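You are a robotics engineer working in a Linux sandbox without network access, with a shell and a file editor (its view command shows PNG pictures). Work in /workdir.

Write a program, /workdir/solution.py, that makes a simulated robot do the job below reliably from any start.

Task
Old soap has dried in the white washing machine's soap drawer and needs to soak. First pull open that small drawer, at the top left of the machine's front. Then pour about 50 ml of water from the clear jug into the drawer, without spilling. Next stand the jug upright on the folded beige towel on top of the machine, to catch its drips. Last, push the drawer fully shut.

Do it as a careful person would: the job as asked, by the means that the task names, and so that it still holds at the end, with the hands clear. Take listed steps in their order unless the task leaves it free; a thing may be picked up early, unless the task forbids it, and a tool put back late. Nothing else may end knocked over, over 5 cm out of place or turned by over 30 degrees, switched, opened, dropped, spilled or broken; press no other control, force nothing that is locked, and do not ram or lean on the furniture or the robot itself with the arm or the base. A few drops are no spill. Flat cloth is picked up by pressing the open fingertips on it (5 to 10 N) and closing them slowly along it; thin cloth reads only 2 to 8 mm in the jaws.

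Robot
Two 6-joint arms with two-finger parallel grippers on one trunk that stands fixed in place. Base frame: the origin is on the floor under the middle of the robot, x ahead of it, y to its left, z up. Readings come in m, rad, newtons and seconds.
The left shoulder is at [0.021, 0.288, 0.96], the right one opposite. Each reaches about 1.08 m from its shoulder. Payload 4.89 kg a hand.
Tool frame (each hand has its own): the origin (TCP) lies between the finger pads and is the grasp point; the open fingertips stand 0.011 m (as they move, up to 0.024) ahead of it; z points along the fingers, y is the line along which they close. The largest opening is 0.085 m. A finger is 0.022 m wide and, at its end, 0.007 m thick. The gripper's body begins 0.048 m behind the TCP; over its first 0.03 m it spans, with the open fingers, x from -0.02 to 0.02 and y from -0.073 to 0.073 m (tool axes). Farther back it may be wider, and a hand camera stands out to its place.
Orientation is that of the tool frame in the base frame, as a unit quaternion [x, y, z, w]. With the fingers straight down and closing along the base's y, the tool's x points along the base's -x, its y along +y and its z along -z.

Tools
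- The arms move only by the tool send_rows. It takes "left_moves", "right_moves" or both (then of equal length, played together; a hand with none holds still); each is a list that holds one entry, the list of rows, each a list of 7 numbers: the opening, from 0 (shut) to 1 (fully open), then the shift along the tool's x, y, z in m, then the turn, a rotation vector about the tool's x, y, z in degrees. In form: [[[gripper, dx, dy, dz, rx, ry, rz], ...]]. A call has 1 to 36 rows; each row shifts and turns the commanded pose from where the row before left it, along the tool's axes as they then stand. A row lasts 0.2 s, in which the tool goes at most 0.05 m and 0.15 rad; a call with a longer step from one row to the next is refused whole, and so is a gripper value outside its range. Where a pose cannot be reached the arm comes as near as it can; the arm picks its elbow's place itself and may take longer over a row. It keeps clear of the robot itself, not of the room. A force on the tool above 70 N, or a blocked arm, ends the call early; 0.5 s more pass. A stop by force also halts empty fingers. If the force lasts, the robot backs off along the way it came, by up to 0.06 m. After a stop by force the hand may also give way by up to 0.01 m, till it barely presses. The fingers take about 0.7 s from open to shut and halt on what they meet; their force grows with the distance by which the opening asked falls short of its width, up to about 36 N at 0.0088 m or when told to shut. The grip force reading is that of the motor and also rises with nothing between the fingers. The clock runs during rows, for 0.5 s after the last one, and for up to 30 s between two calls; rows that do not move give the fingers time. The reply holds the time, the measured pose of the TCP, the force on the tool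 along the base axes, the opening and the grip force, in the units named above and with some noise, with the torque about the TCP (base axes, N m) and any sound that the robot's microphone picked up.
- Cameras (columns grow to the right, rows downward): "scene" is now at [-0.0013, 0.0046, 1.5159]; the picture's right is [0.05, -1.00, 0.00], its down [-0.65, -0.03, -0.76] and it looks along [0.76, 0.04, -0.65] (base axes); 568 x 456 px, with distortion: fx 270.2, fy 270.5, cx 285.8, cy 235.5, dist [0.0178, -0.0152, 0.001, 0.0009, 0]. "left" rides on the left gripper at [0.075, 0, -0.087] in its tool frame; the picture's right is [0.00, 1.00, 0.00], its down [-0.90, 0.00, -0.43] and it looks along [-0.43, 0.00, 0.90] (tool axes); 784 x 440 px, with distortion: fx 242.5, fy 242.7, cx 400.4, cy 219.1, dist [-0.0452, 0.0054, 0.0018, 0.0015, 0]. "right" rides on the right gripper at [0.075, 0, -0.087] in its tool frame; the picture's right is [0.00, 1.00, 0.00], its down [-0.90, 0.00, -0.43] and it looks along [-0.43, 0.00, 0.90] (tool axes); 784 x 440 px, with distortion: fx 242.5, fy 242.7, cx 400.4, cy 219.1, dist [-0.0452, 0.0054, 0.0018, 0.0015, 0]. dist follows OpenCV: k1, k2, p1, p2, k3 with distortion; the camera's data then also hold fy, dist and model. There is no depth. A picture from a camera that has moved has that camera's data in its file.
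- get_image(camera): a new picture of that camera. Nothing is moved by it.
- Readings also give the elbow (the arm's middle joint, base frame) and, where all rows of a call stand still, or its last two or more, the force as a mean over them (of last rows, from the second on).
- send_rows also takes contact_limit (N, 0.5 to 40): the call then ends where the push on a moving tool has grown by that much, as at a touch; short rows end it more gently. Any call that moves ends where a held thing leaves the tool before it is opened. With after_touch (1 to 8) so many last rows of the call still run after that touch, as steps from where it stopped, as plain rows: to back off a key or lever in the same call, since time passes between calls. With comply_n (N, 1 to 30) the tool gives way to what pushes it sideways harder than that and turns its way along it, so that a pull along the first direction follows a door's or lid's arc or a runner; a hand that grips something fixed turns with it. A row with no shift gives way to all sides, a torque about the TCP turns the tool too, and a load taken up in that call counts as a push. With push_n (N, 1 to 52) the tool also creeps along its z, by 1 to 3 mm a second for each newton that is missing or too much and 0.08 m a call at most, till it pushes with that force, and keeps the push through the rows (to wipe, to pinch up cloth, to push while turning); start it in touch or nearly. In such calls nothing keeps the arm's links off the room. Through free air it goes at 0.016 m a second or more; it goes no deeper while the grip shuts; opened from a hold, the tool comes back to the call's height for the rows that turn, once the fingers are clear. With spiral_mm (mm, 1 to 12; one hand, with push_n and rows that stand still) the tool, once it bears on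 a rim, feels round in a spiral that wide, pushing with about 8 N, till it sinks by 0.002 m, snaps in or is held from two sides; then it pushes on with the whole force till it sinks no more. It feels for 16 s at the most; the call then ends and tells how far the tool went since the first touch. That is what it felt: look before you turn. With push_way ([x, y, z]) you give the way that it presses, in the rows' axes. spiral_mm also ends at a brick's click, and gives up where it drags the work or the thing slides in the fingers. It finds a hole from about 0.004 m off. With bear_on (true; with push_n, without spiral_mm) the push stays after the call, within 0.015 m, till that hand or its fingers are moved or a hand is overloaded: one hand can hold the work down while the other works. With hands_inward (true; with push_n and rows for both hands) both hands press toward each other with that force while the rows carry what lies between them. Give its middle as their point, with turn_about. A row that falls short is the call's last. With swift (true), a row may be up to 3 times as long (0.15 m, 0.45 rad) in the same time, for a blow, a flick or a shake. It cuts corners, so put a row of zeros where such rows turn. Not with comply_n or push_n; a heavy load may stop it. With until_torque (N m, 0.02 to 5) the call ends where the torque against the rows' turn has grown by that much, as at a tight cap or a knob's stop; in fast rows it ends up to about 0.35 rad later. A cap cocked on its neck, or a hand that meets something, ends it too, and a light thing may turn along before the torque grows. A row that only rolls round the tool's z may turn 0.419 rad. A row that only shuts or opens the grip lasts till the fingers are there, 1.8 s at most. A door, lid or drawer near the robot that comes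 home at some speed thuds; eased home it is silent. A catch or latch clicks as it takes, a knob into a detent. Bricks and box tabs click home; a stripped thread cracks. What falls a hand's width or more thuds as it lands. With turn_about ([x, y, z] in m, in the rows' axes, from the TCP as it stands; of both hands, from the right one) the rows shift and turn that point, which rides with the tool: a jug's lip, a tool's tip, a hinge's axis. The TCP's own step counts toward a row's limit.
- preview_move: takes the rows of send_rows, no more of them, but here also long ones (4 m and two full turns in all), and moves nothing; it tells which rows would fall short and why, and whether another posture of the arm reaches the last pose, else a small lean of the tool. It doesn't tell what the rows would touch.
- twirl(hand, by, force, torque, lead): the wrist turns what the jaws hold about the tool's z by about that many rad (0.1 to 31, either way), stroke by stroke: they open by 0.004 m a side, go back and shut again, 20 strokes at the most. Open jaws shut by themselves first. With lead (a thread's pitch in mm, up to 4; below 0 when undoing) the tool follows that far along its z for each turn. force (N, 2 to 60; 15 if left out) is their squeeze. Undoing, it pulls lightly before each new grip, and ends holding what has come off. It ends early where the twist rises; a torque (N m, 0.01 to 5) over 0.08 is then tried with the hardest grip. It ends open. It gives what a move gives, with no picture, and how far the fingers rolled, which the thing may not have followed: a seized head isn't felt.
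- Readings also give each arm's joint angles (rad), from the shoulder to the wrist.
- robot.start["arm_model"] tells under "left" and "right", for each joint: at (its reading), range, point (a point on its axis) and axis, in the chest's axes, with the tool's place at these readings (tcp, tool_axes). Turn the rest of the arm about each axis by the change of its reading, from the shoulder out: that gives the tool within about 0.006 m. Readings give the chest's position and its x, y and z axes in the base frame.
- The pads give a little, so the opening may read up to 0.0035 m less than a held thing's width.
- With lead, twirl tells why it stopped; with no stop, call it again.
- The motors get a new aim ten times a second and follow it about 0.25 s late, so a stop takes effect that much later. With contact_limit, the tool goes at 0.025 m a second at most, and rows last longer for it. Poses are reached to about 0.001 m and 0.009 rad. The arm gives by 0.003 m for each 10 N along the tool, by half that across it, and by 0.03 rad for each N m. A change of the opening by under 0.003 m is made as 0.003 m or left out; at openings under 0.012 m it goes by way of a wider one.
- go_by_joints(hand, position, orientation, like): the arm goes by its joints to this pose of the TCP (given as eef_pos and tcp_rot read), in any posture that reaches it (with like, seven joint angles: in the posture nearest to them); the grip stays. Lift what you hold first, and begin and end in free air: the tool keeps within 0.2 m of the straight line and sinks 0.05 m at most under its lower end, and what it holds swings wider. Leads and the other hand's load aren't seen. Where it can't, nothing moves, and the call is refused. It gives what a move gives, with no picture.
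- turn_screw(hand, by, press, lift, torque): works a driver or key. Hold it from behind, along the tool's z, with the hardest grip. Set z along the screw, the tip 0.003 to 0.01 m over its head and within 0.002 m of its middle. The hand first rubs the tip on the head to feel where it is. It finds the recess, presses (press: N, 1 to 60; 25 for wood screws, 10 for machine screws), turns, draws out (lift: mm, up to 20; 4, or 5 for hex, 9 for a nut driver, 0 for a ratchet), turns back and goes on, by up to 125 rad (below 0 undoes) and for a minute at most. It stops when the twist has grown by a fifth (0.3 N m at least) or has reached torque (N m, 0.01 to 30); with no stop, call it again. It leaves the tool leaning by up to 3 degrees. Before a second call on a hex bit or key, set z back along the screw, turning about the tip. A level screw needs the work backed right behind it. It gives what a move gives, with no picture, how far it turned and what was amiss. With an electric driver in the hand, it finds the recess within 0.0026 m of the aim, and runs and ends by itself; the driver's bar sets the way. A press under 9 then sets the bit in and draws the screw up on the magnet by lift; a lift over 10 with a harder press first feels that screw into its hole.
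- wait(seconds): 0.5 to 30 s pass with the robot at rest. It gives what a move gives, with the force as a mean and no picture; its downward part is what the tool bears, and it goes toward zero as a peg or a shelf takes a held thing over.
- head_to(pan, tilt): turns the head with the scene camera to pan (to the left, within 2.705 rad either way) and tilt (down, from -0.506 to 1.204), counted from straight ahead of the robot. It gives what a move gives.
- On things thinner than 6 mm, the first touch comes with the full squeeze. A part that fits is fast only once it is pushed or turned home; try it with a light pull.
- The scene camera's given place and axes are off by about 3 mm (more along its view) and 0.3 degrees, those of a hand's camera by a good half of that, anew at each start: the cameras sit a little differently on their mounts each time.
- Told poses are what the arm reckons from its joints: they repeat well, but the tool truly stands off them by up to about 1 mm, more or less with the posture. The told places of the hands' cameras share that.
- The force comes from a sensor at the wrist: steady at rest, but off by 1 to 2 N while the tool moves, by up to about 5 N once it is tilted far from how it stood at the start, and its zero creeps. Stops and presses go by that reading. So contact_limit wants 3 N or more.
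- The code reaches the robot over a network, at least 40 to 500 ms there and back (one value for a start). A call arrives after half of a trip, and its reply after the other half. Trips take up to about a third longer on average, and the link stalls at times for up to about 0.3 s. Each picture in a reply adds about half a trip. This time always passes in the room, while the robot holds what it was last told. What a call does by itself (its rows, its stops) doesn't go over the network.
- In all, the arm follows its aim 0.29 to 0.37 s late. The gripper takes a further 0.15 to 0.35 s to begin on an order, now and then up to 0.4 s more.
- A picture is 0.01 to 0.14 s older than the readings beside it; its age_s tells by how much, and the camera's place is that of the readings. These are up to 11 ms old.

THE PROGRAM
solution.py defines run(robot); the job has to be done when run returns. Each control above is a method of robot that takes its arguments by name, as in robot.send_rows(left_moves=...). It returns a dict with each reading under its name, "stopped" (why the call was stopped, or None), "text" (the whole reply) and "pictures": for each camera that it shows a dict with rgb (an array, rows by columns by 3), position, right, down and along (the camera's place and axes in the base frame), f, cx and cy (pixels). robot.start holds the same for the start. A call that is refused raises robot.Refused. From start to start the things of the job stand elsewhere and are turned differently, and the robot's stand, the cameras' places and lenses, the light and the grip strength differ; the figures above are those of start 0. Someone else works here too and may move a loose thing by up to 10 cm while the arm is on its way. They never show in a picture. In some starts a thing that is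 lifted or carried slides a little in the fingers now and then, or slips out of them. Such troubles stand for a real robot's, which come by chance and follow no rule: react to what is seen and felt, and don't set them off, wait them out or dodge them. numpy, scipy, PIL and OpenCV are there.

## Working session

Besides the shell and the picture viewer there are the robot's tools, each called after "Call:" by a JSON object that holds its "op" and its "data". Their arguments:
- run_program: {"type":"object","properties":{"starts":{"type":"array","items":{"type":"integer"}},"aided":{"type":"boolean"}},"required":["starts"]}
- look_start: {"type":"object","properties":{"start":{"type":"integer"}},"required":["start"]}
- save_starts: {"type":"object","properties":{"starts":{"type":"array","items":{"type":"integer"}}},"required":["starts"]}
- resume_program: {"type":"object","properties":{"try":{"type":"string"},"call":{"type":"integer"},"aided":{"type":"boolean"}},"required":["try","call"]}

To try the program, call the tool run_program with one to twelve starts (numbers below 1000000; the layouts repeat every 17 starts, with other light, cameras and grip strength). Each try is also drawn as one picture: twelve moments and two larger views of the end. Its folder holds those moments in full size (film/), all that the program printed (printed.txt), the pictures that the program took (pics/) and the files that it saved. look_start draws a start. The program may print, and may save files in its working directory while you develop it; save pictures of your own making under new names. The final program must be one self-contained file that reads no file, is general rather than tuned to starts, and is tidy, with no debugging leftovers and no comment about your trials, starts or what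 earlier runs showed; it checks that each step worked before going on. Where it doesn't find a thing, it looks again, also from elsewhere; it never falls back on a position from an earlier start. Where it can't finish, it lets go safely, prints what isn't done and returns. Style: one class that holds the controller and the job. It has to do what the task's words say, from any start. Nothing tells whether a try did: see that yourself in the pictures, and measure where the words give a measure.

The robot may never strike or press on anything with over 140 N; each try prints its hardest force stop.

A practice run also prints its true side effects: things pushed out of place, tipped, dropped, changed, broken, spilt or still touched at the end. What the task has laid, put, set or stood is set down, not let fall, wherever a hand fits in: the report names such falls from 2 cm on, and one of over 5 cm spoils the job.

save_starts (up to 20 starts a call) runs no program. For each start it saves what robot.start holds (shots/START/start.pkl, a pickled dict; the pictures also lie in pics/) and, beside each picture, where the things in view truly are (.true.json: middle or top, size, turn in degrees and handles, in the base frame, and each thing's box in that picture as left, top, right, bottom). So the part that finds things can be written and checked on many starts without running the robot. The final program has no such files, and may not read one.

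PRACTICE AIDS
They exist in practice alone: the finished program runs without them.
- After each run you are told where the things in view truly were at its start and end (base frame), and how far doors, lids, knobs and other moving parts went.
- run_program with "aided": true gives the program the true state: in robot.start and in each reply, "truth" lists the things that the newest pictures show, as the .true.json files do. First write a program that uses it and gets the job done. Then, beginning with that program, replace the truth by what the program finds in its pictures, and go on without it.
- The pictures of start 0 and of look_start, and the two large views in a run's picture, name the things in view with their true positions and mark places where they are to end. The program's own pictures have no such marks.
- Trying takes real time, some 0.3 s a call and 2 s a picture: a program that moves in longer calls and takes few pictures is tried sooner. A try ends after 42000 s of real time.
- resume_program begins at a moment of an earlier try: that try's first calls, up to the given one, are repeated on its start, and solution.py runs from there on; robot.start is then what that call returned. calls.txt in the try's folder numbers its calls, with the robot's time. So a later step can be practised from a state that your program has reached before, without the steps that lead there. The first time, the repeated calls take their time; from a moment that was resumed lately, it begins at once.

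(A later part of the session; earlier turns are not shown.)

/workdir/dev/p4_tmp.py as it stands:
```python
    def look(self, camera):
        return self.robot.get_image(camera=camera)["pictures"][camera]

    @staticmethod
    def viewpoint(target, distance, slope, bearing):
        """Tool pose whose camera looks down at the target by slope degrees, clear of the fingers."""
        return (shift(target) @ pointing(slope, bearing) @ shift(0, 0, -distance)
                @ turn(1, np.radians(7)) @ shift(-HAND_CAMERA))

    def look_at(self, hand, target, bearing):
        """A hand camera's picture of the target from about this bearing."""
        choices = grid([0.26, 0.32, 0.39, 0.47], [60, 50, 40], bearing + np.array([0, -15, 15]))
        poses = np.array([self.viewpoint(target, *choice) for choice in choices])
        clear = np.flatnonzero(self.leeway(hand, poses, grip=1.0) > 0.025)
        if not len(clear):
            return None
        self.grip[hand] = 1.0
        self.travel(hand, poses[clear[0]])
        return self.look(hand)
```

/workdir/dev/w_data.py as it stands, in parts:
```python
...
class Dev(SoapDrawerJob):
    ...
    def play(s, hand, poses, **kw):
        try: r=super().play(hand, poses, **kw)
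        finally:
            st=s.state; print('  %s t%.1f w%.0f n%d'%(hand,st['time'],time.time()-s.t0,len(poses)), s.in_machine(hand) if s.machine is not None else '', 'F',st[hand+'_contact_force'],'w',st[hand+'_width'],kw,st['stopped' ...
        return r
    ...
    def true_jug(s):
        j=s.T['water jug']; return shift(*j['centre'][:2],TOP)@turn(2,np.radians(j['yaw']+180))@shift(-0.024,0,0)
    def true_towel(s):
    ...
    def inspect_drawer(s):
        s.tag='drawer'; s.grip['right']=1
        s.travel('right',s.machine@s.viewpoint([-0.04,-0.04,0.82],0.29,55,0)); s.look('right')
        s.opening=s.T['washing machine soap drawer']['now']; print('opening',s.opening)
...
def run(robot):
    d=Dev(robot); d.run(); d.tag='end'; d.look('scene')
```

View /tmp/a.png

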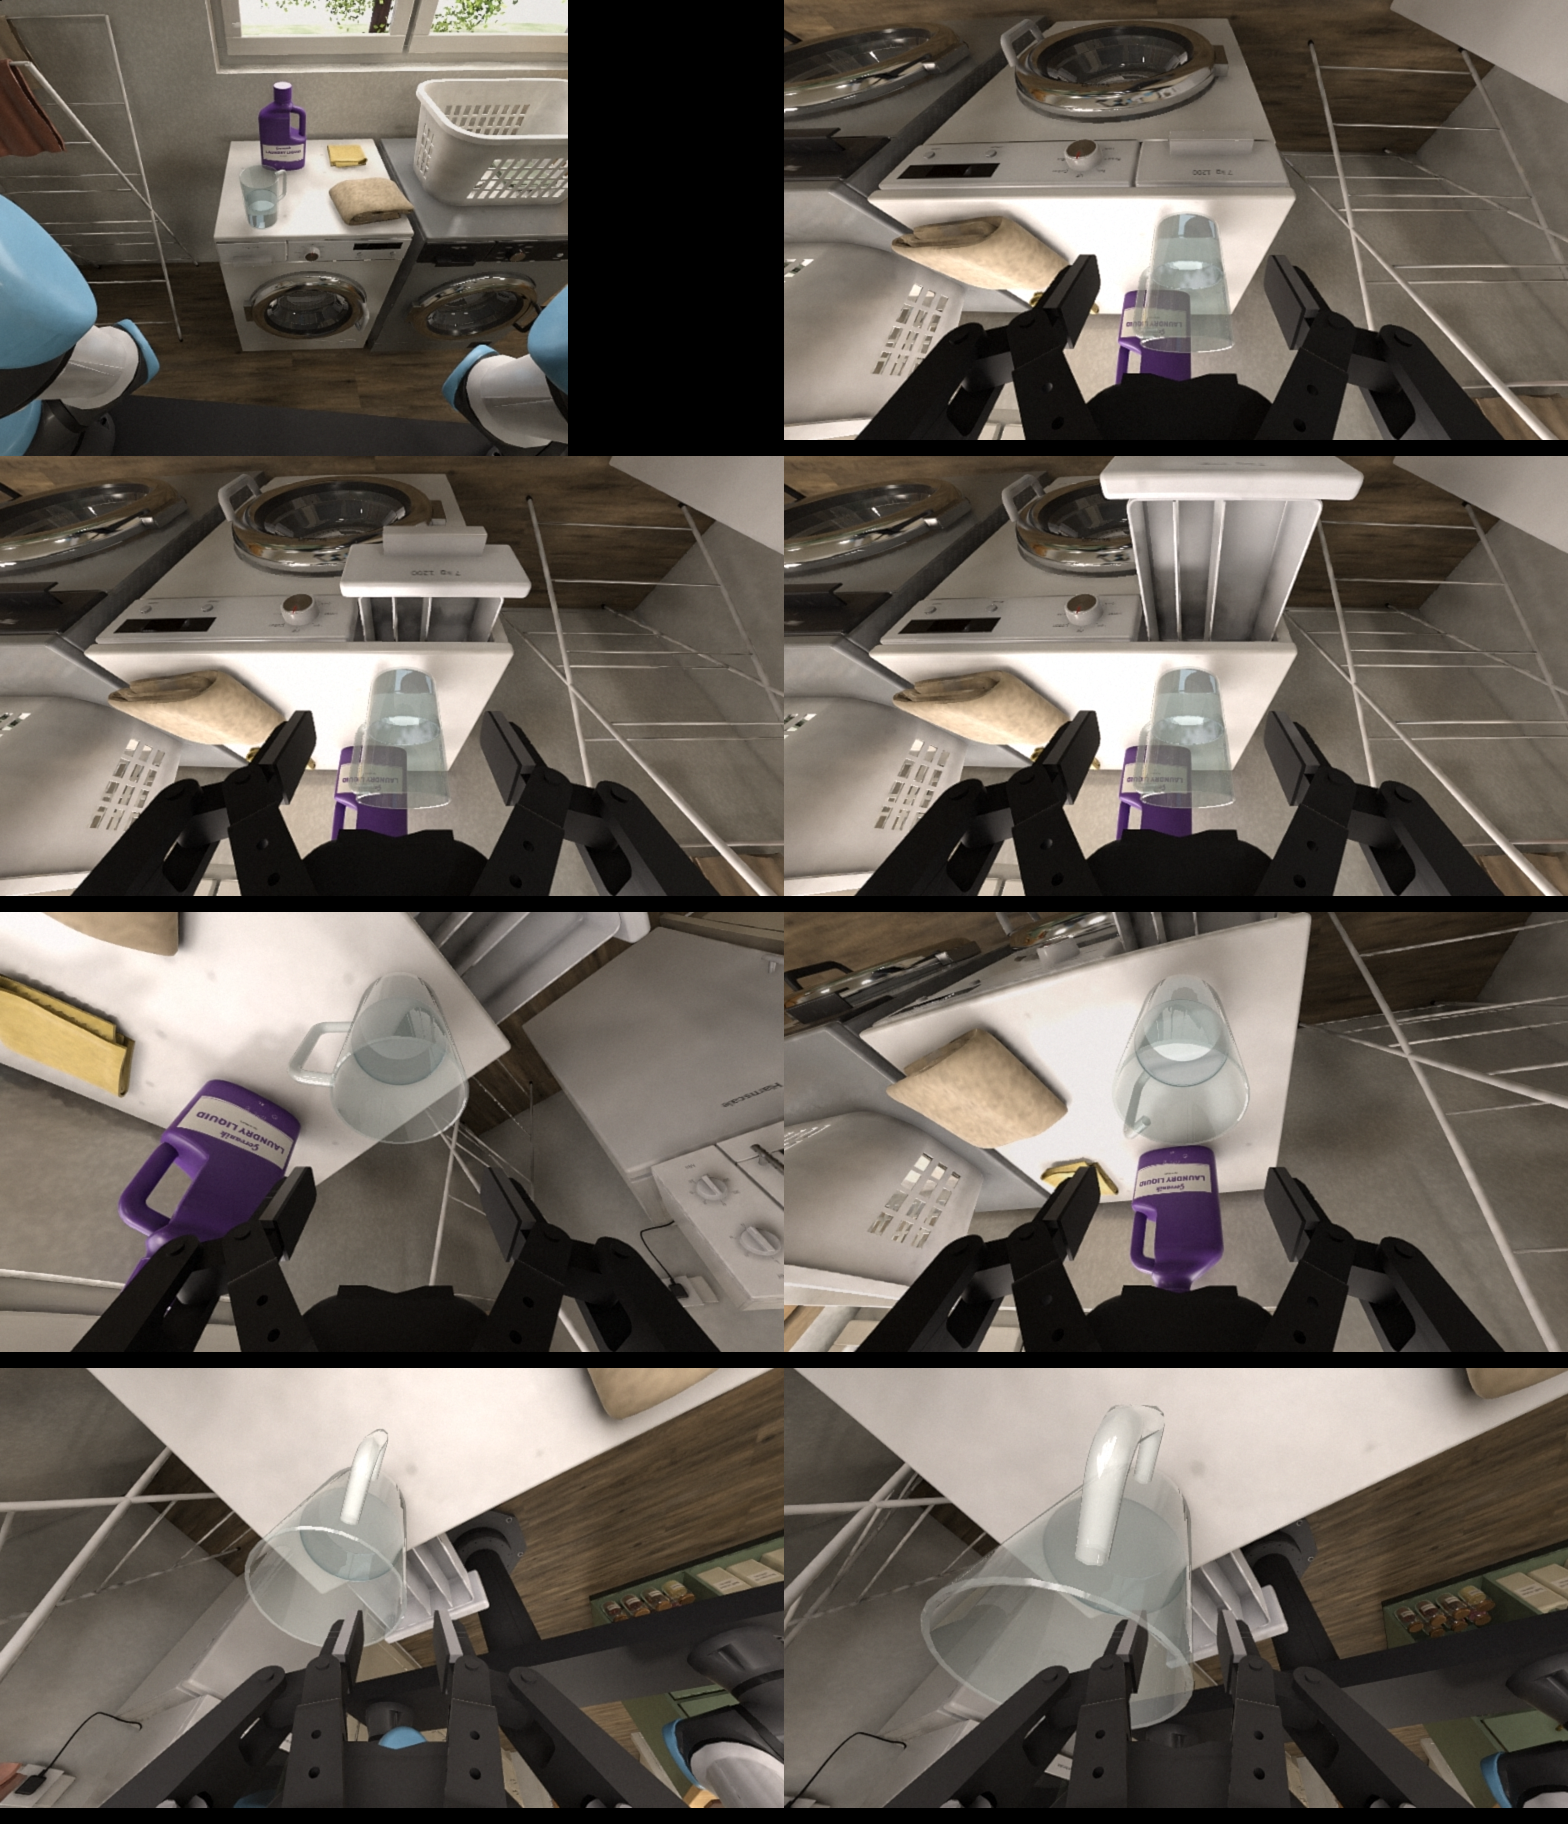

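View /tmp/b.png

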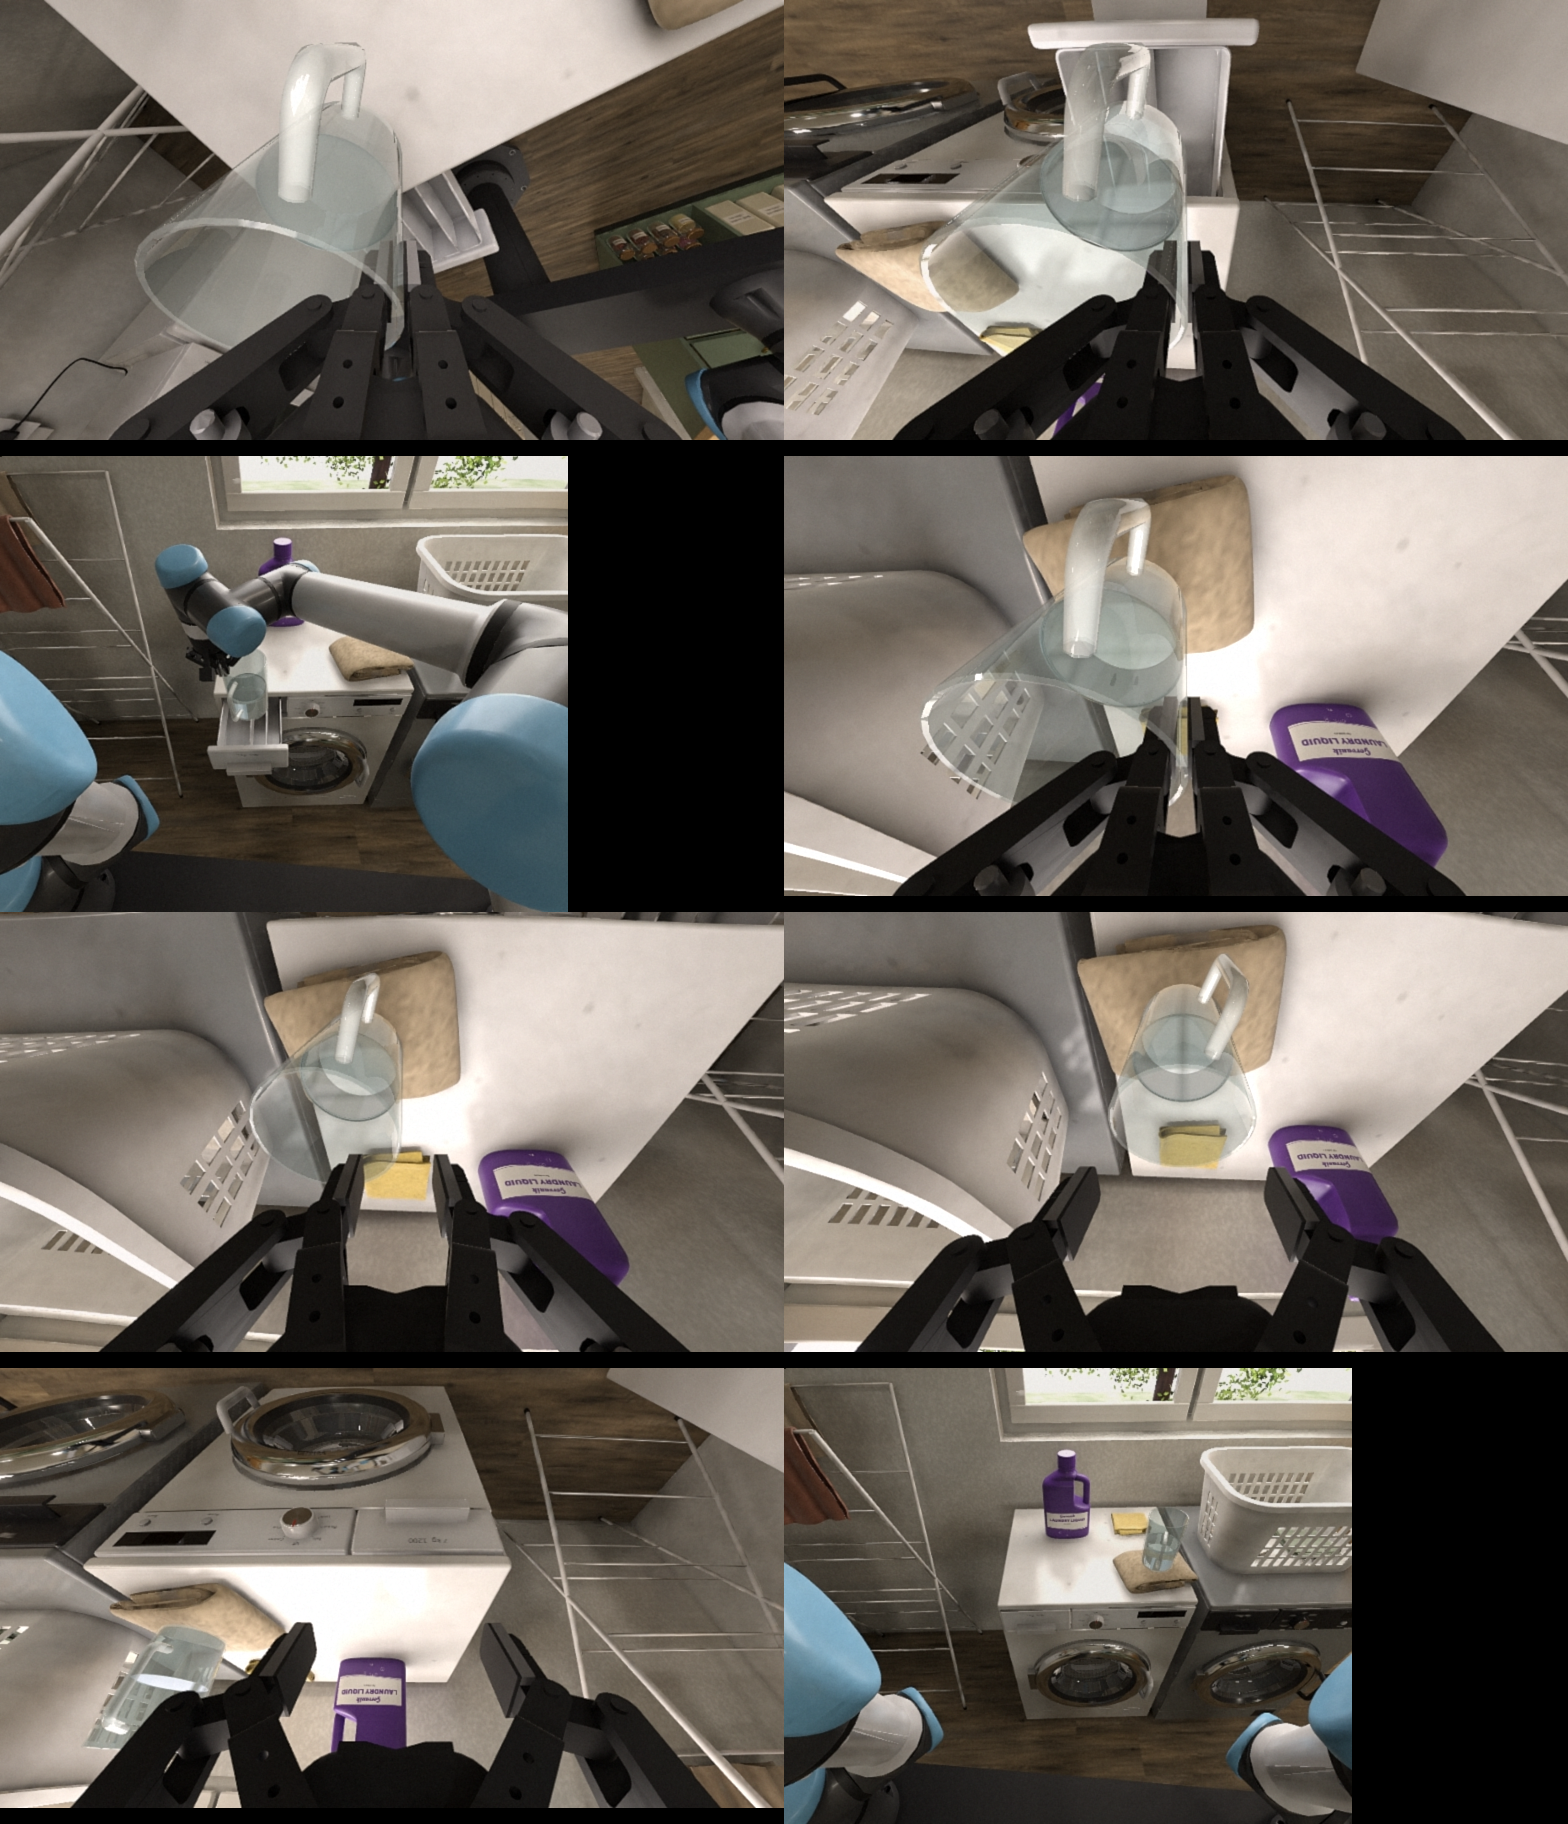

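```bash
cd /workdir; sed -i 's/shift(-0.024,0,0)/shift(-0.0195,0,0)/; s/viewpoint(\[-0.04,-0.04,0.82\],0.29,55,0)/viewpoint([-0.06,-0.03,0.82],0.3,58,0)/' dev/w_data.py
python3 - <<'E'
s=open('/workdir/dev/w_data.py').read()
s=s.replace("kw,st['stopped'] or ''","kw,(st['stopped'] or '')[:70]").replace("d.tag='end'; d.look('scene')","d.tag='end'; d.look('scene'); print('.'*1500)")
open('/workdir/dev/w_data.py','w').write(s)
E
cat dev/p0_head.py dev/p1_arm.py dev/p2_plan.py dev/p4_tmp.py dev/p5_job.py dev/w_data.py > solution.py; python3 dev/fake.py 7 15
```

```text
7 ok t87 cpu 0.4
15 ok t78 cpu 0.4
```

Call:
{"op": "run_program", "data": {"starts": [18,20,21,22,23,25,26,27,28,30,31,32], "aided": true}}

```text
start 18: the program ran to its end; ended at 121 s after 66 calls; force stops 0; side effects: none; picture: runs/010_start18/film.png
truly, at the start (base frame, m): washing machine soap drawer middle [0.685, 0.151, 0.77], slid to 0.0 (shut 0.0, open 0.2); water jug middle [0.794, 0.14, 0.93], turned -81.0 degrees; folded hand towel middle [0.786, -0.084, 0.878], turned 22.0 degrees; microwave power dial middle [0.399, 0.703, 1.045], turned to 180.0 degrees (shut 0.0, open 180.0)
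truly, at the end (base frame, m): washing machine soap drawer middle [0.685, 0.151, 0.77], slid to 0.0 (shut 0.0, open 0.2); water jug middle [0.805, -0.07, 0.973], turned -138.0 degrees; folded hand towel middle [0.786, -0.084, 0.872], turned 22.0 degrees; microwave power dial middle [0.399, 0.703, 1.045], turned to 180.0 degrees (shut 0.0, open 180.0); aired towel middle [0.64, 0.75, 1.188], its own corners [[0.658, 0.617, 1.076], [0.636, 0.879, 1.079], [0.627, 0.873, 1.081], [0.651, 0.622, 1.084]], 7% lying open; microwave timer dial middle [0.399, 0.703, 0.948], turned to -0.0 degrees (shut 0.0, open 300.0); microwave door middle [0.168, 0.703, 0.992], turned to 0.0 degrees (shut 0.0, open 100.0)
truly, parts that move: washing machine soap drawer slides from 0 (shut) to 200 (open) mm: 0 at the start, 0 to 181.2 on the way, 0 at the end; microwave power dial turns from 0 (shut) to 180 (open) degrees: 180 at the start, 180 to 180 on the way, 180 at the end; microwave timer dial turns from 0 (shut) to 300 (open) degrees: -0 at the start, -0 to -0 on the way, -0 at the end; microwave door turns from 0 (shut) to 100 (open) degrees: 0 at the start, 0 to 0 on the way, 0 at the end; washing machine program dial turns from 0 (shut) to 315 (open) degrees: -0 at the start, -0 to -0 on the way, -0 at the end; washing machine power button slides from 0 (shut) to 2 (open) mm: -0 at the start, -0 to -0 on the way, -0 at the end; washing machine door turns from 0 (shut) to 130 (open) degrees: 0 at the start, 0 to 0 on the way, 0 at the end; washing machine start button slides from 0 (shut) to 2 (open) mm: -0 at the start, -0 to -0 on the way, -0 at the end
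05, -0.07, 0.973], 'size': [0.155, 0.107, 0.16], 'yaw': -138.0, 'tilt': 0, 'foot_top_z': [0.893, 1.053]} {'name': 'folded hand towel', 'centre': [0.786, -0.084, 0.872], 'size': [0.238, 0.176, 0.055], 'yaw': 22.0, 'tilt': 0, 'foot_top_z': [0.844, 0.899]}
  right t102.2 w271 n14 [-0.2105 -0.0006  0.8644] F [0.3, -0.6, -0.1] w 0.0 {}  
  right t103.6 w274 n2 [-0.2101 -0.0001  0.8037] F [0.2, -0.7, 0.1] w 0.0 {}  
  right t108.3 w288 n19 [-0.011  -0.0003  0.8042] F [-0.6, -0.8, 0.2] w 0.0 {}  
  right t110.5 w294 n11 [0.0013 0.0001 0.8048] F [0.5, -0.8, -0.2] w 0.0 {'contact_limit': 10} stopped in row 7 (right hand): the force on the tool changed by as muc 
  right t112.0 w298 n3 [-0.0615 -0.0008  0.8643] F [0.6, -0.9, 0.0] w 0.0 {}  
  right t113.8 w302 n5 [-0.1171 -0.0304  1.0255] F [0.3, -0.6, 0.1] w 0.0853 {}  
opening 0.0
  left t115.2 w306 n1 [-0.1692  0.4304  1.2801] F [-0.6, 0.9, 0.1] w 0.0853 {}  
  right t120.3 w317 n21 [-0.3075 -0.6614  1.2767] F [0.2, 0.0, -0.2] w 0.0853 {}  
.........................................................................................................................................................................................................................................................................................................................................................................................................................................................................................................................................................................................................................................................................................................................................................................................................................................................................................................................................................................................................................................................................................................................................................................................................................................................................................................................................................................................................................................................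...................................................................................................

start 20: the program ran to its end; ended at 141 s after 66 calls; force stops 0; side effects: none; picture: runs/010_start20/film.png
truly, at the start (base frame, m): washing machine soap drawer middle [0.712, 0.093, 0.77], slid to 0.0 (shut 0.0, open 0.2); water jug middle [0.766, 0.132, 0.93], turned -111.0 degrees; folded hand towel middle [0.78, -0.229, 0.878], turned -153.0 degrees; microwave power dial middle [0.491, 0.673, 1.045], turned to 180.0 degrees (shut 0.0, open 180.0)
truly, at the end (base frame, m): washing machine soap drawer middle [0.712, 0.093, 0.77], slid to 0.0 (shut 0.0, open 0.2); water jug middle [0.8, -0.214, 0.974], turned -148.0 degrees; folded hand towel middle [0.78, -0.229, 0.872], turned -153.0 degrees; microwave power dial middle [0.491, 0.673, 1.045], turned to 180.0 degrees (shut 0.0, open 180.0); microwave door middle [0.261, 0.701, 0.992], turned to 0.0 degrees (shut 0.0, open 100.0); microwave timer dial middle [0.491, 0.673, 0.948], turned to -0.0 degrees (shut 0.0, open 300.0); aired towel middle [0.736, 0.693, 1.188], its own corners [[0.738, 0.559, 1.076], [0.746, 0.821, 1.079], [0.736, 0.816, 1.081], [0.732, 0.565, 1.084]], 7% lying open
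truly, parts that move: washing machine soap drawer slides from 0 (shut) to 200 (open) mm: 0 at the start, 0 to 180.3 on the way, 0 at the end; microwave power dial turns from 0 (shut) to 180 (open) degrees: 180 at the start, 180 to 180 on the way, 180 at the end; microwave door turns from 0 (shut) to 100 (open) degrees: 0 at the start, 0 to 0 on the way, 0 at the end; microwave timer dial turns from 0 (shut) to 300 (open) degrees: -0 at the start, -0 to -0 on the way, -0 at the end; washing machine program dial turns from 0 (shut) to 315 (open) degrees: -0 at the start, -0 to -0 on the way, -0 at the end; washing machine power button slides from 0 (shut) to 2 (open) mm: -0 at the start, -0 to -0 on the way, -0 at the end; washing machine door turns from 0 (shut) to 130 (open) degrees: 0 at the start, 0 to 0 on the way, 0 at the end; washing machine start button slides from 0 (shut) to 2 (open) mm: -0 at the start, -0 to -0 on the way, -0 at the end
.8, -0.214, 0.974], 'size': [0.155, 0.107, 0.16], 'yaw': -148.0, 'tilt': 0, 'foot_top_z': [0.894, 1.054]} {'name': 'folded hand towel', 'centre': [0.78, -0.229, 0.872], 'size': [0.238, 0.176, 0.055], 'yaw': -153.0, 'tilt': 0, 'foot_top_z': [0.845, 0.9]}
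  right t119.3 w309 n15 [-0.2123 -0.0011  0.8676] F [0.3, 0.1, -0.2] w 0.0 {}  
  right t120.9 w313 n2 [-0.2124 -0.0007  0.8087] F [-0.8, 0.3, 0.3] w 0.0 {}  
  right t125.8 w326 n19 [-0.0143  0.0004  0.8077] F [-1.1, 0.4, 0.1] w 0.0 {}  
  right t128.5 w334 n11 [0.0008 0.     0.808 ] F [-0.1, 0.0, -0.4] w 0.0 {'contact_limit': 10} stopped in row 8 (right hand): the force on the tool changed by as muc 
  right t130.2 w338 n3 [-0.0611  0.0003  0.8654] F [-0.1, 0.3, -0.6] w 0.0 {}  
  right t132.3 w342 n5 [-0.1168 -0.0304  1.0258] F [0.4, 0.3, -1.0] w 0.0851 {}  
opening 0.0
  left t134.6 w348 n1 [-0.2465  0.4533  1.2799] F [-0.2, -0.4, 0.2] w 0.0851 {}  
  right t139.8 w358 n20 [-0.2522 -0.6463  1.277 ] F [-0.8, 0.8, 0.2] w 0.0851 {}  
............................................................................................................................................................................................................................................................................................................................................................................................................................................................................................................................................................................................................................................................................................................................................................................................................................................................................................................................................................................................................................................................................................................................................................................................................................................................................................................................................................................................................................................................................................................................................................

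start 21: the program ran to its end; ended at 114 s after 66 calls; force stops 0; side effects: none; picture: runs/010_start21/film.png
truly, at the start (base frame, m): washing machine soap drawer middle [0.724, 0.02, 0.77], slid to 0.0 (shut 0.0, open 0.2); water jug middle [0.759, 0.019, 0.93], turned 17.0 degrees; folded hand towel middle [0.752, -0.302, 0.878], turned 29.0 degrees; washing machine program dial middle [0.619, -0.153, 0.776], turned to -0.0 degrees (shut 0.0, open 315.0); washing machine power button middle [0.615, -0.308, 0.76], slid to -0.0 (shut 0.0, open 0.002); washing machine start button middle [0.606, -0.412, 0.76], slid to -0.0 (shut 0.0, open 0.002)
truly, at the end (base frame, m): washing machine soap drawer middle [0.724, 0.02, 0.77], slid to -0.0 (shut 0.0, open 0.2); water jug middle [0.738, -0.287, 0.972], turned -26.0 degrees; folded hand towel middle [0.752, -0.302, 0.871], turned 29.0 degrees; microwave power dial middle [0.552, 0.617, 1.045], turned to 180.0 degrees (shut 0.0, open 180.0); microwave door middle [0.325, 0.662, 0.992], turned to 0.0 degrees (shut 0.0, open 100.0); microwave timer dial middle [0.552, 0.617, 0.948], turned to -0.0 degrees (shut 0.0, open 300.0)
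truly, parts that move: washing machine soap drawer slides from 0 (shut) to 200 (open) mm: 0 at the start, 0 to 180.6 on the way, -0 at the end; washing machine program dial turns from 0 (shut) to 315 (open) degrees: -0 at the start, -0 to -0 on the way, -0 at the end; washing machine power button slides from 0 (shut) to 2 (open) mm: -0 at the start, -0 to -0 on the way, -0 at the end; washing machine start button slides from 0 (shut) to 2 (open) mm: -0 at the start, -0 to -0 on the way, -0 at the end; microwave power dial turns from 0 (shut) to 180 (open) degrees: 180 at the start, 180 to 180 on the way, 180 at the end; microwave door turns from 0 (shut) to 100 (open) degrees: 0 at the start, 0 to 0 on the way, 0 at the end; microwave timer dial turns from 0 (shut) to 300 (open) degrees: -0 at the start, -0 to -0 on the way, -0 at the end; washing machine door turns from 0 (shut) to 130 (open) degrees: 0 at the start, 0 to 0 on the way, 0 at the end
 [0.738, -0.287, 0.972], 'size': [0.155, 0.107, 0.16], 'yaw': -26.0, 'tilt': 0, 'foot_top_z': [0.892, 1.052]} {'name': 'folded hand towel', 'centre': [0.752, -0.302, 0.871], 'size': [0.238, 0.176, 0.055], 'yaw': 29.0, 'tilt': 0, 'foot_top_z': [0.844, 0.899]}
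  right t97.0 w231 n15 [-0.2104  0.0012  0.8673] F [0.6, -0.7, 0.6] w 0.0 {}  
  right t98.2 w235 n2 [-0.2106  0.0009  0.807 ] F [-0.1, 0.3, 1.2] w 0.0 {}  
  right t102.8 w246 n19 [-0.0122  0.0015  0.8074] F [-1.4, 0.5, 0.6] w 0.0 {}  
  right t105.0 w253 n11 [0.0013 0.0017 0.8075] F [0.1, 0.1, 0.1] w 0.0 {'contact_limit': 10} stopped in row 7 (right hand): the force on the tool changed by as muc 
  right t106.4 w256 n3 [-0.0603 -0.0008  0.8655] F [0.1, -0.3, 0.6] w 0.0 {}  
  right t108.2 w259 n5 [-0.1149 -0.0306  1.0267] F [0.0, 0.4, 0.3] w 0.0853 {}  
opening -0.0
  left t109.5 w263 n1 [-0.3009  0.4944  1.2802] F [-0.2, 0.8, -0.2] w 0.0853 {}  
  right t114.0 w271 n19 [-0.2134 -0.601   1.2803] F [1.1, -0.6, 0.0] w 0.0853 {}  
............................................................................................................................................................................................................................................................................................................................................................................................................................................................................................................................................................................................................................................................................................................................................................................................................................................................................................................................................................................................................................................................................................................................................................................................................................................................................................................................................................................................................................................................................................................................................................

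start 22: the program ran to its end; ended at 141 s after 66 calls; force stops 0; side effects: none; picture: runs/010_start22/film.png
truly, at the start (base frame, m): washing machine soap drawer middle [0.732, 0.176, 0.77], slid to 0.0 (shut 0.0, open 0.2); water jug middle [0.751, 0.084, 0.93], turned 55.0 degrees; folded hand towel middle [0.803, -0.239, 0.878], turned -178.0 degrees; washing machine power button middle [0.66, -0.162, 0.76], slid to -0.0 (shut 0.0, open 0.002); washing machine start button middle [0.664, -0.267, 0.76], slid to -0.0 (shut 0.0, open 0.002); washing machine program dial middle [0.647, -0.008, 0.776], turned to -0.0 degrees (shut 0.0, open 315.0)
truly, at the end (base frame, m): washing machine soap drawer middle [0.732, 0.176, 0.77], slid to 0.0 (shut 0.0, open 0.2); water jug middle [0.786, -0.232, 0.974], turned -17.0 degrees; folded hand towel middle [0.803, -0.239, 0.872], turned -178.0 degrees; microwave power dial middle [0.493, 0.749, 1.045], turned to 180.0 degrees (shut 0.0, open 180.0); microwave door middle [0.262, 0.769, 0.992], turned to 0.0 degrees (shut 0.0, open 100.0); microwave timer dial middle [0.493, 0.749, 0.948], turned to -0.0 degrees (shut 0.0, open 300.0); aired towel middle [0.737, 0.776, 1.188], its own corners [[0.743, 0.643, 1.076], [0.743, 0.905, 1.079], [0.733, 0.9, 1.081], [0.737, 0.648, 1.084]], 7% lying open
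truly, parts that move: washing machine soap drawer slides from 0 (shut) to 200 (open) mm: 0 at the start, 0 to 179.9 on the way, 0 at the end; washing machine power button slides from 0 (shut) to 2 (open) mm: -0 at the start, -0 to -0 on the way, -0 at the end; washing machine start button slides from 0 (shut) to 2 (open) mm: -0 at the start, -0 to -0 on the way, -0 at the end; washing machine program dial turns from 0 (shut) to 315 (open) degrees: -0 at the start, -0 to -0 on the way, -0 at the end; microwave power dial turns from 0 (shut) to 180 (open) degrees: 180 at the start, 180 to 180 on the way, 180 at the end; microwave door turns from 0 (shut) to 100 (open) degrees: 0 at the start, 0 to 0 on the way, 0 at the end; microwave timer dial turns from 0 (shut) to 300 (open) degrees: -0 at the start, -0 to -0 on the way, -0 at the end; washing machine door turns from 0 (shut) to 130 (open) degrees: 0 at the start, 0 to 0 on the way, 0 at the end
86, -0.232, 0.974], 'size': [0.155, 0.107, 0.16], 'yaw': -17.0, 'tilt': 0, 'foot_top_z': [0.894, 1.054]} {'name': 'folded hand towel', 'centre': [0.803, -0.239, 0.872], 'size': [0.238, 0.176, 0.055], 'yaw': -178.0, 'tilt': 0, 'foot_top_z': [0.844, 0.899]}
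  right t119.7 w310 n16 [-0.2098  0.0012  0.8673] F [1.3, 1.9, -0.9] w 0.0 {}  
  right t121.2 w314 n2 [-0.2097  0.0011  0.8075] F [1.2, 2.3, -0.9] w 0.0 {}  
  right t126.1 w329 n19 [-0.0115  0.0003  0.807 ] F [0.2, 2.7, -1.2] w 0.0 {}  
  right t128.5 w336 n11 [ 0.0009 -0.0001  0.8071] F [1.2, 2.6, -1.3] w 0.0 {'contact_limit': 10} stopped in row 7 (right hand): the force on the tool changed by as muc 
  right t130.2 w341 n3 [-0.0607  0.      0.8656] F [1.3, 1.9, -1.1] w 0.0 {}  
  right t132.3 w345 n5 [-0.1154 -0.0292  1.0266] F [1.1, 2.1, -0.5] w 0.0847 {}  
opening 0.0
  left t134.3 w349 n1 [-0.2558  0.3806  1.2803] F [0.7, 0.1, 0.1] w 0.0853 {}  
  right t140.0 w361 n23 [-0.2882 -0.7183  1.2804] F [0.7, 0.2, 0.0] w 0.0847 {}  
............................................................................................................................................................................................................................................................................................................................................................................................................................................................................................................................................................................................................................................................................................................................................................................................................................................................................................................................................................................................................................................................................................................................................................................................................................................................................................................................................................................................................................................................................................................................................................

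start 23: the program ran to its end; ended at 120 s after 66 calls; force stops 0; side effects: none; picture: runs/010_start23/film.png
truly, at the start (base frame, m): washing machine soap drawer middle [0.714, 0.155, 0.77], slid to 0.0 (shut 0.0, open 0.2); water jug middle [0.842, 0.137, 0.93], turned 9.0 degrees; folded hand towel middle [0.813, -0.141, 0.878], turned 65.0 degrees; washing machine power button middle [0.631, -0.181, 0.76], slid to -0.0 (shut 0.0, open 0.002); washing machine program dial middle [0.623, -0.026, 0.776], turned to -0.0 degrees (shut 0.0, open 315.0); washing machine start button middle [0.631, -0.286, 0.76], slid to -0.0 (shut 0.0, open 0.002); microwave power dial middle [0.494, 0.735, 1.045], turned to 180.0 degrees (shut 0.0, open 180.0)
truly, at the end (base frame, m): washing machine soap drawer middle [0.714, 0.155, 0.77], slid to -0.0 (shut 0.0, open 0.2); water jug middle [0.801, -0.123, 0.974], turned -49.0 degrees; folded hand towel middle [0.813, -0.141, 0.872], turned 65.0 degrees; microwave power dial middle [0.494, 0.735, 1.045], turned to 180.0 degrees (shut 0.0, open 180.0); microwave door middle [0.264, 0.763, 0.992], turned to 0.0 degrees (shut 0.0, open 100.0); microwave timer dial middle [0.494, 0.735, 0.948], turned to -0.0 degrees (shut 0.0, open 300.0); aired towel middle [0.738, 0.755, 1.188], its own corners [[0.74, 0.621, 1.076], [0.749, 0.883, 1.079], [0.739, 0.878, 1.081], [0.734, 0.627, 1.084]], 7% lying open
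truly, parts that move: washing machine soap drawer slides from 0 (shut) to 200 (open) mm: 0 at the start, 0 to 180.9 on the way, -0 at the end; washing machine power button slides from 0 (shut) to 2 (open) mm: -0 at the start, -0 to -0 on the way, -0 at the end; washing machine program dial turns from 0 (shut) to 315 (open) degrees: -0 at the start, -0 to -0 on the way, -0 at the end; washing machine start button slides from 0 (shut) to 2 (open) mm: -0 at the start, -0 to -0 on the way, -0 at the end; microwave power dial turns from 0 (shut) to 180 (open) degrees: 180 at the start, 180 to 180 on the way, 180 at the end; microwave door turns from 0 (shut) to 100 (open) degrees: 0 at the start, 0 to 0 on the way, 0 at the end; microwave timer dial turns from 0 (shut) to 300 (open) degrees: -0 at the start, -0 to -0 on the way, -0 at the end; washing machine door turns from 0 (shut) to 130 (open) degrees: 0 at the start, 0 to 0 on the way, 0 at the end
, 0.974], 'size': [0.155, 0.107, 0.16], 'yaw': -49.0, 'tilt': 0, 'foot_top_z': [0.894, 1.054]} {'name': 'folded hand towel', 'centre': [0.813, -0.141, 0.872], 'size': [0.238, 0.176, 0.055], 'yaw': 65.0, 'tilt': 0, 'foot_top_z': [0.844, 0.899]}
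  right t101.7 w243 n15 [-0.2098 -0.0004  0.8643] F [-1.5, -0.1, -1.2] w 0.0 {}  
  right t102.9 w246 n2 [-0.2096 -0.0003  0.805 ] F [-1.2, 0.4, -1.7] w 0.0 {}  
  right t107.6 w258 n19 [-0.0111 -0.0002  0.8044] F [-2.4, -0.4, -1.1] w 0.0 {}  
  right t109.8 w264 n11 [ 0.0026 -0.0005  0.8049] F [-2.3, 0.4, -1.4] w 0.0 {'contact_limit': 10} stopped in row 8 (right hand): the force on the tool changed by as muc 
  right t111.3 w268 n3 [-0.0604 -0.0005  0.8646] F [-1.8, 0.8, -1.9] w 0.0 {}  
  right t113.1 w271 n5 [-0.116  -0.0301  1.0263] F [-0.7, 0.4, -1.0] w 0.0848 {}  
opening -0.0
  left t114.4 w275 n1 [-0.249   0.3915  1.2801] F [-0.1, 0.2, 0.1] w 0.0853 {}  
  right t119.7 w284 n22 [-0.2512 -0.7094  1.2781] F [-0.3, 0.6, -0.9] w 0.0848 {}  
............................................................................................................................................................................................................................................................................................................................................................................................................................................................................................................................................................................................................................................................................................................................................................................................................................................................................................................................................................................................................................................................................................................................................................................................................................................................................................................................................................................................................................................................................................................................................................

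start 25: the program ran to its end; ended at 113 s after 66 calls; force stops 0; side effects: none; picture: runs/010_start25/film.png
truly, at the start (base frame, m): washing machine soap drawer middle [0.771, 0.107, 0.77], slid to 0.0 (shut 0.0, open 0.2); water jug middle [0.804, 0.102, 0.93], turned -41.0 degrees; folded hand towel middle [0.793, -0.217, 0.878], turned 53.0 degrees; washing machine program dial middle [0.663, -0.064, 0.776], turned to -0.0 degrees (shut 0.0, open 315.0)
truly, at the end (base frame, m): washing machine soap drawer middle [0.771, 0.107, 0.77], slid to -0.0 (shut 0.0, open 0.2); water jug middle [0.81, -0.198, 0.973], turned -128.0 degrees; folded hand towel middle [0.793, -0.217, 0.872], turned 53.0 degrees; microwave door middle [0.382, 0.756, 0.992], turned to 0.0 degrees (shut 0.0, open 100.0); microwave power dial middle [0.608, 0.706, 1.045], turned to 180.0 degrees (shut 0.0, open 180.0); microwave timer dial middle [0.608, 0.706, 0.948], turned to -0.0 degrees (shut 0.0, open 300.0)
truly, parts that move: washing machine soap drawer slides from 0 (shut) to 200 (open) mm: 0 at the start, 0 to 180.9 on the way, -0 at the end; washing machine program dial turns from 0 (shut) to 315 (open) degrees: -0 at the start, -0 to -0 on the way, -0 at the end; microwave door turns from 0 (shut) to 100 (open) degrees: 0 at the start, 0 to 0 on the way, 0 at the end; microwave power dial turns from 0 (shut) to 180 (open) degrees: 180 at the start, 180 to 180 on the way, 180 at the end; microwave timer dial turns from 0 (shut) to 300 (open) degrees: -0 at the start, -0 to -0 on the way, -0 at the end; washing machine power button slides from 0 (shut) to 2 (open) mm: -0 at the start, -0 to -0 on the way, -0 at the end; washing machine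 door turns from 0 (shut) to 130 (open) degrees: 0 at the start, 0 to 0 on the way, 0 at the end; washing machine start button slides from 0 (shut) to 2 (open) mm: -0 at the start, -0 to -0 on the way, -0 at the end
8, 0.973], 'size': [0.155, 0.107, 0.16], 'yaw': -128.0, 'tilt': 0, 'foot_top_z': [0.893, 1.053]} {'name': 'folded hand towel', 'centre': [0.793, -0.217, 0.872], 'size': [0.238, 0.176, 0.055], 'yaw': 53.0, 'tilt': 0, 'foot_top_z': [0.844, 0.899]}
  right t95.8 w261 n15 [-0.2127 -0.0008  0.868 ] F [-1.1, -0.6, 1.3] w 0.0 {}  
  right t96.9 w264 n2 [-0.2123 -0.0004  0.808 ] F [-1.1, -0.7, 1.3] w 0.0 {}  
  right t101.4 w277 n19 [-0.0136 -0.0004  0.8069] F [-2.9, -0.6, 0.8] w 0.0 {}  
  right t103.8 w285 n11 [ 0.0031 -0.0002  0.8071] F [-2.5, -1.1, 0.9] w 0.0 {'contact_limit': 10} stopped in row 9 (right hand): the force on the tool changed by as muc 
  right t105.1 w288 n3 [-0.0602 -0.001   0.8656] F [-0.9, -1.3, 1.2] w 0.0 {}  
  right t106.8 w292 n5 [-0.116  -0.0316  1.0261] F [-0.9, -0.6, 0.6] w 0.0847 {}  
opening -0.0
  left t107.8 w295 n1 [-0.3484  0.396   1.2799] F [-0.1, -0.2, -0.4] w 0.0851 {}  
  right t112.8 w305 n22 [-0.2393 -0.7011  1.2763] F [-0.4, -0.5, 0.2] w 0.0847 {}  
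............................................................................................................................................................................................................................................................................................................................................................................................................................................................................................................................................................................................................................................................................................................................................................................................................................................................................................................................................................................................................................................................................................................................................................................................................................................................................................................................................................................................................................................................................................................................................................

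start 26: the program ran to its end; ended at 111 s after 68 calls; force stops 0; side effects: none; picture: runs/010_start26/film.png
truly, at the start (base frame, m): washing machine soap drawer middle [0.746, 0.077, 0.77], slid to 0.0 (shut 0.0, open 0.2); water jug middle [0.847, 0.068, 0.93], turned 18.0 degrees; folded hand towel middle [0.829, -0.175, 0.878], turned 150.0 degrees
truly, at the end (base frame, m): washing machine soap drawer middle [0.746, 0.077, 0.77], slid to 0.0 (shut 0.0, open 0.2); water jug middle [0.82, -0.156, 0.973], turned -22.0 degrees; folded hand towel middle [0.829, -0.176, 0.871], turned 150.0 degrees; microwave door middle [0.346, 0.719, 0.992], turned to 0.0 degrees (shut 0.0, open 100.0); microwave power dial middle [0.572, 0.674, 1.045], turned to 180.0 degrees (shut 0.0, open 180.0); wheat pack middle [0.414, 0.894, 1.141]; microwave timer dial middle [0.572, 0.674, 0.948], turned to -0.0 degrees (shut 0.0, open 300.0)
truly, parts that move: washing machine soap drawer slides from 0 (shut) to 200 (open) mm: 0 at the start, 0 to 180.4 on the way, 0 at the end; microwave door turns from 0 (shut) to 100 (open) degrees: 0 at the start, 0 to 0 on the way, 0 at the end; microwave power dial turns from 0 (shut) to 180 (open) degrees: 180 at the start, 180 to 180 on the way, 180 at the end; microwave timer dial turns from 0 (shut) to 300 (open) degrees: -0 at the start, -0 to -0 on the way, -0 at the end; washing machine program dial turns from 0 (shut) to 315 (open) degrees: -0 at the start, -0 to -0 on the way, -0 at the end; washing machine power button slides from 0 (shut) to 2 (open) mm: -0 at the start, -0 to -0 on the way, -0 at the end; washing machine door turns from 0 (shut) to 130 (open) degrees: 0 at the start, 0 to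 0 on the way, 0 at the end; washing machine start button slides from 0 (shut) to 2 (open) mm: -0 at the start, -0 to -0 on the way, -0 at the end
[0.82, -0.156, 0.973], 'size': [0.155, 0.107, 0.16], 'yaw': -22.0, 'tilt': 0, 'foot_top_z': [0.893, 1.053]} {'name': 'folded hand towel', 'centre': [0.829, -0.176, 0.871], 'size': [0.238, 0.176, 0.055], 'yaw': 150.0, 'tilt': 0, 'foot_top_z': [0.844, 0.899]}
  right t94.6 w258 n14 [-0.2096  0.0004  0.8654] F [0.9, -0.2, 1.0] w 0.0 {}  
  right t95.8 w261 n2 [-0.2096  0.0006  0.8055] F [0.7, -0.5, 1.0] w 0.0 {}  
  right t100.3 w274 n19 [-0.0111  0.0006  0.8056] F [-0.7, 0.9, 0.7] w 0.0 {}  
  right t102.3 w281 n11 [ 0.001  -0.0003  0.8056] F [0.4, 0.1, 1.2] w 0.0 {'contact_limit': 10} stopped in row 7 (right hand): the force on the tool changed by as muc 
  right t103.6 w284 n3 [-0.0606  0.0006  0.8654] F [0.9, -0.2, -0.3] w 0.0 {}  
  right t105.3 w288 n5 [-0.1163 -0.0293  1.0262] F [0.6, 0.0, 0.2] w 0.0852 {}  
opening 0.0
  left t106.4 w291 n1 [-0.3181  0.4357  1.28  ] F [0.0, 0.7, 0.3] w 0.0852 {}  
  right t111.1 w301 n20 [-0.2355 -0.6591  1.2785] F [0.3, -0.1, 0.5] w 0.0852 {}  
......................................................................................................................................................................................................................................................................................................................................................................................................................................................................................................................................................................................................................................................................................................................................................................................................................................................................................................................................................................................................................................................................................................................................................................................................................................................................................................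......................................................................................................................................................................................................................................................

start 27: the program crashed; ended at 86 s after 43 calls; force stops 0; side effects: water jug tipped; spilled 528 ml or g; water jug was dropped, not set down; something was spilt; picture: runs/010_start27/film.png
truly, at the start (base frame, m): washing machine soap drawer middle [0.723, 0.119, 0.77], slid to 0.0 (shut 0.0, open 0.2); water jug middle [0.857, 0.03, 0.93], turned 1.0 degrees; folded hand towel middle [0.778, -0.237, 0.878], turned -114.0 degrees; aired towel middle [0.723, 0.719, 1.188], its own corners [[0.731, 0.586, 1.076], [0.728, 0.848, 1.079], [0.719, 0.843, 1.081], [0.725, 0.592, 1.084]], 7% lying open; microwave timer dial middle [0.479, 0.69, 0.948], turned to -0.0 degrees (shut 0.0, open 300.0); washing machine power button middle [0.654, -0.22, 0.76], slid to -0.0 (shut 0.0, open 0.002); washing machine program dial middle [0.64, -0.065, 0.776], turned to -0.0 degrees (shut 0.0, open 315.0); washing machine start button middle [0.659, -0.325, 0.76], slid to -0.0 (shut 0.0, open 0.002)
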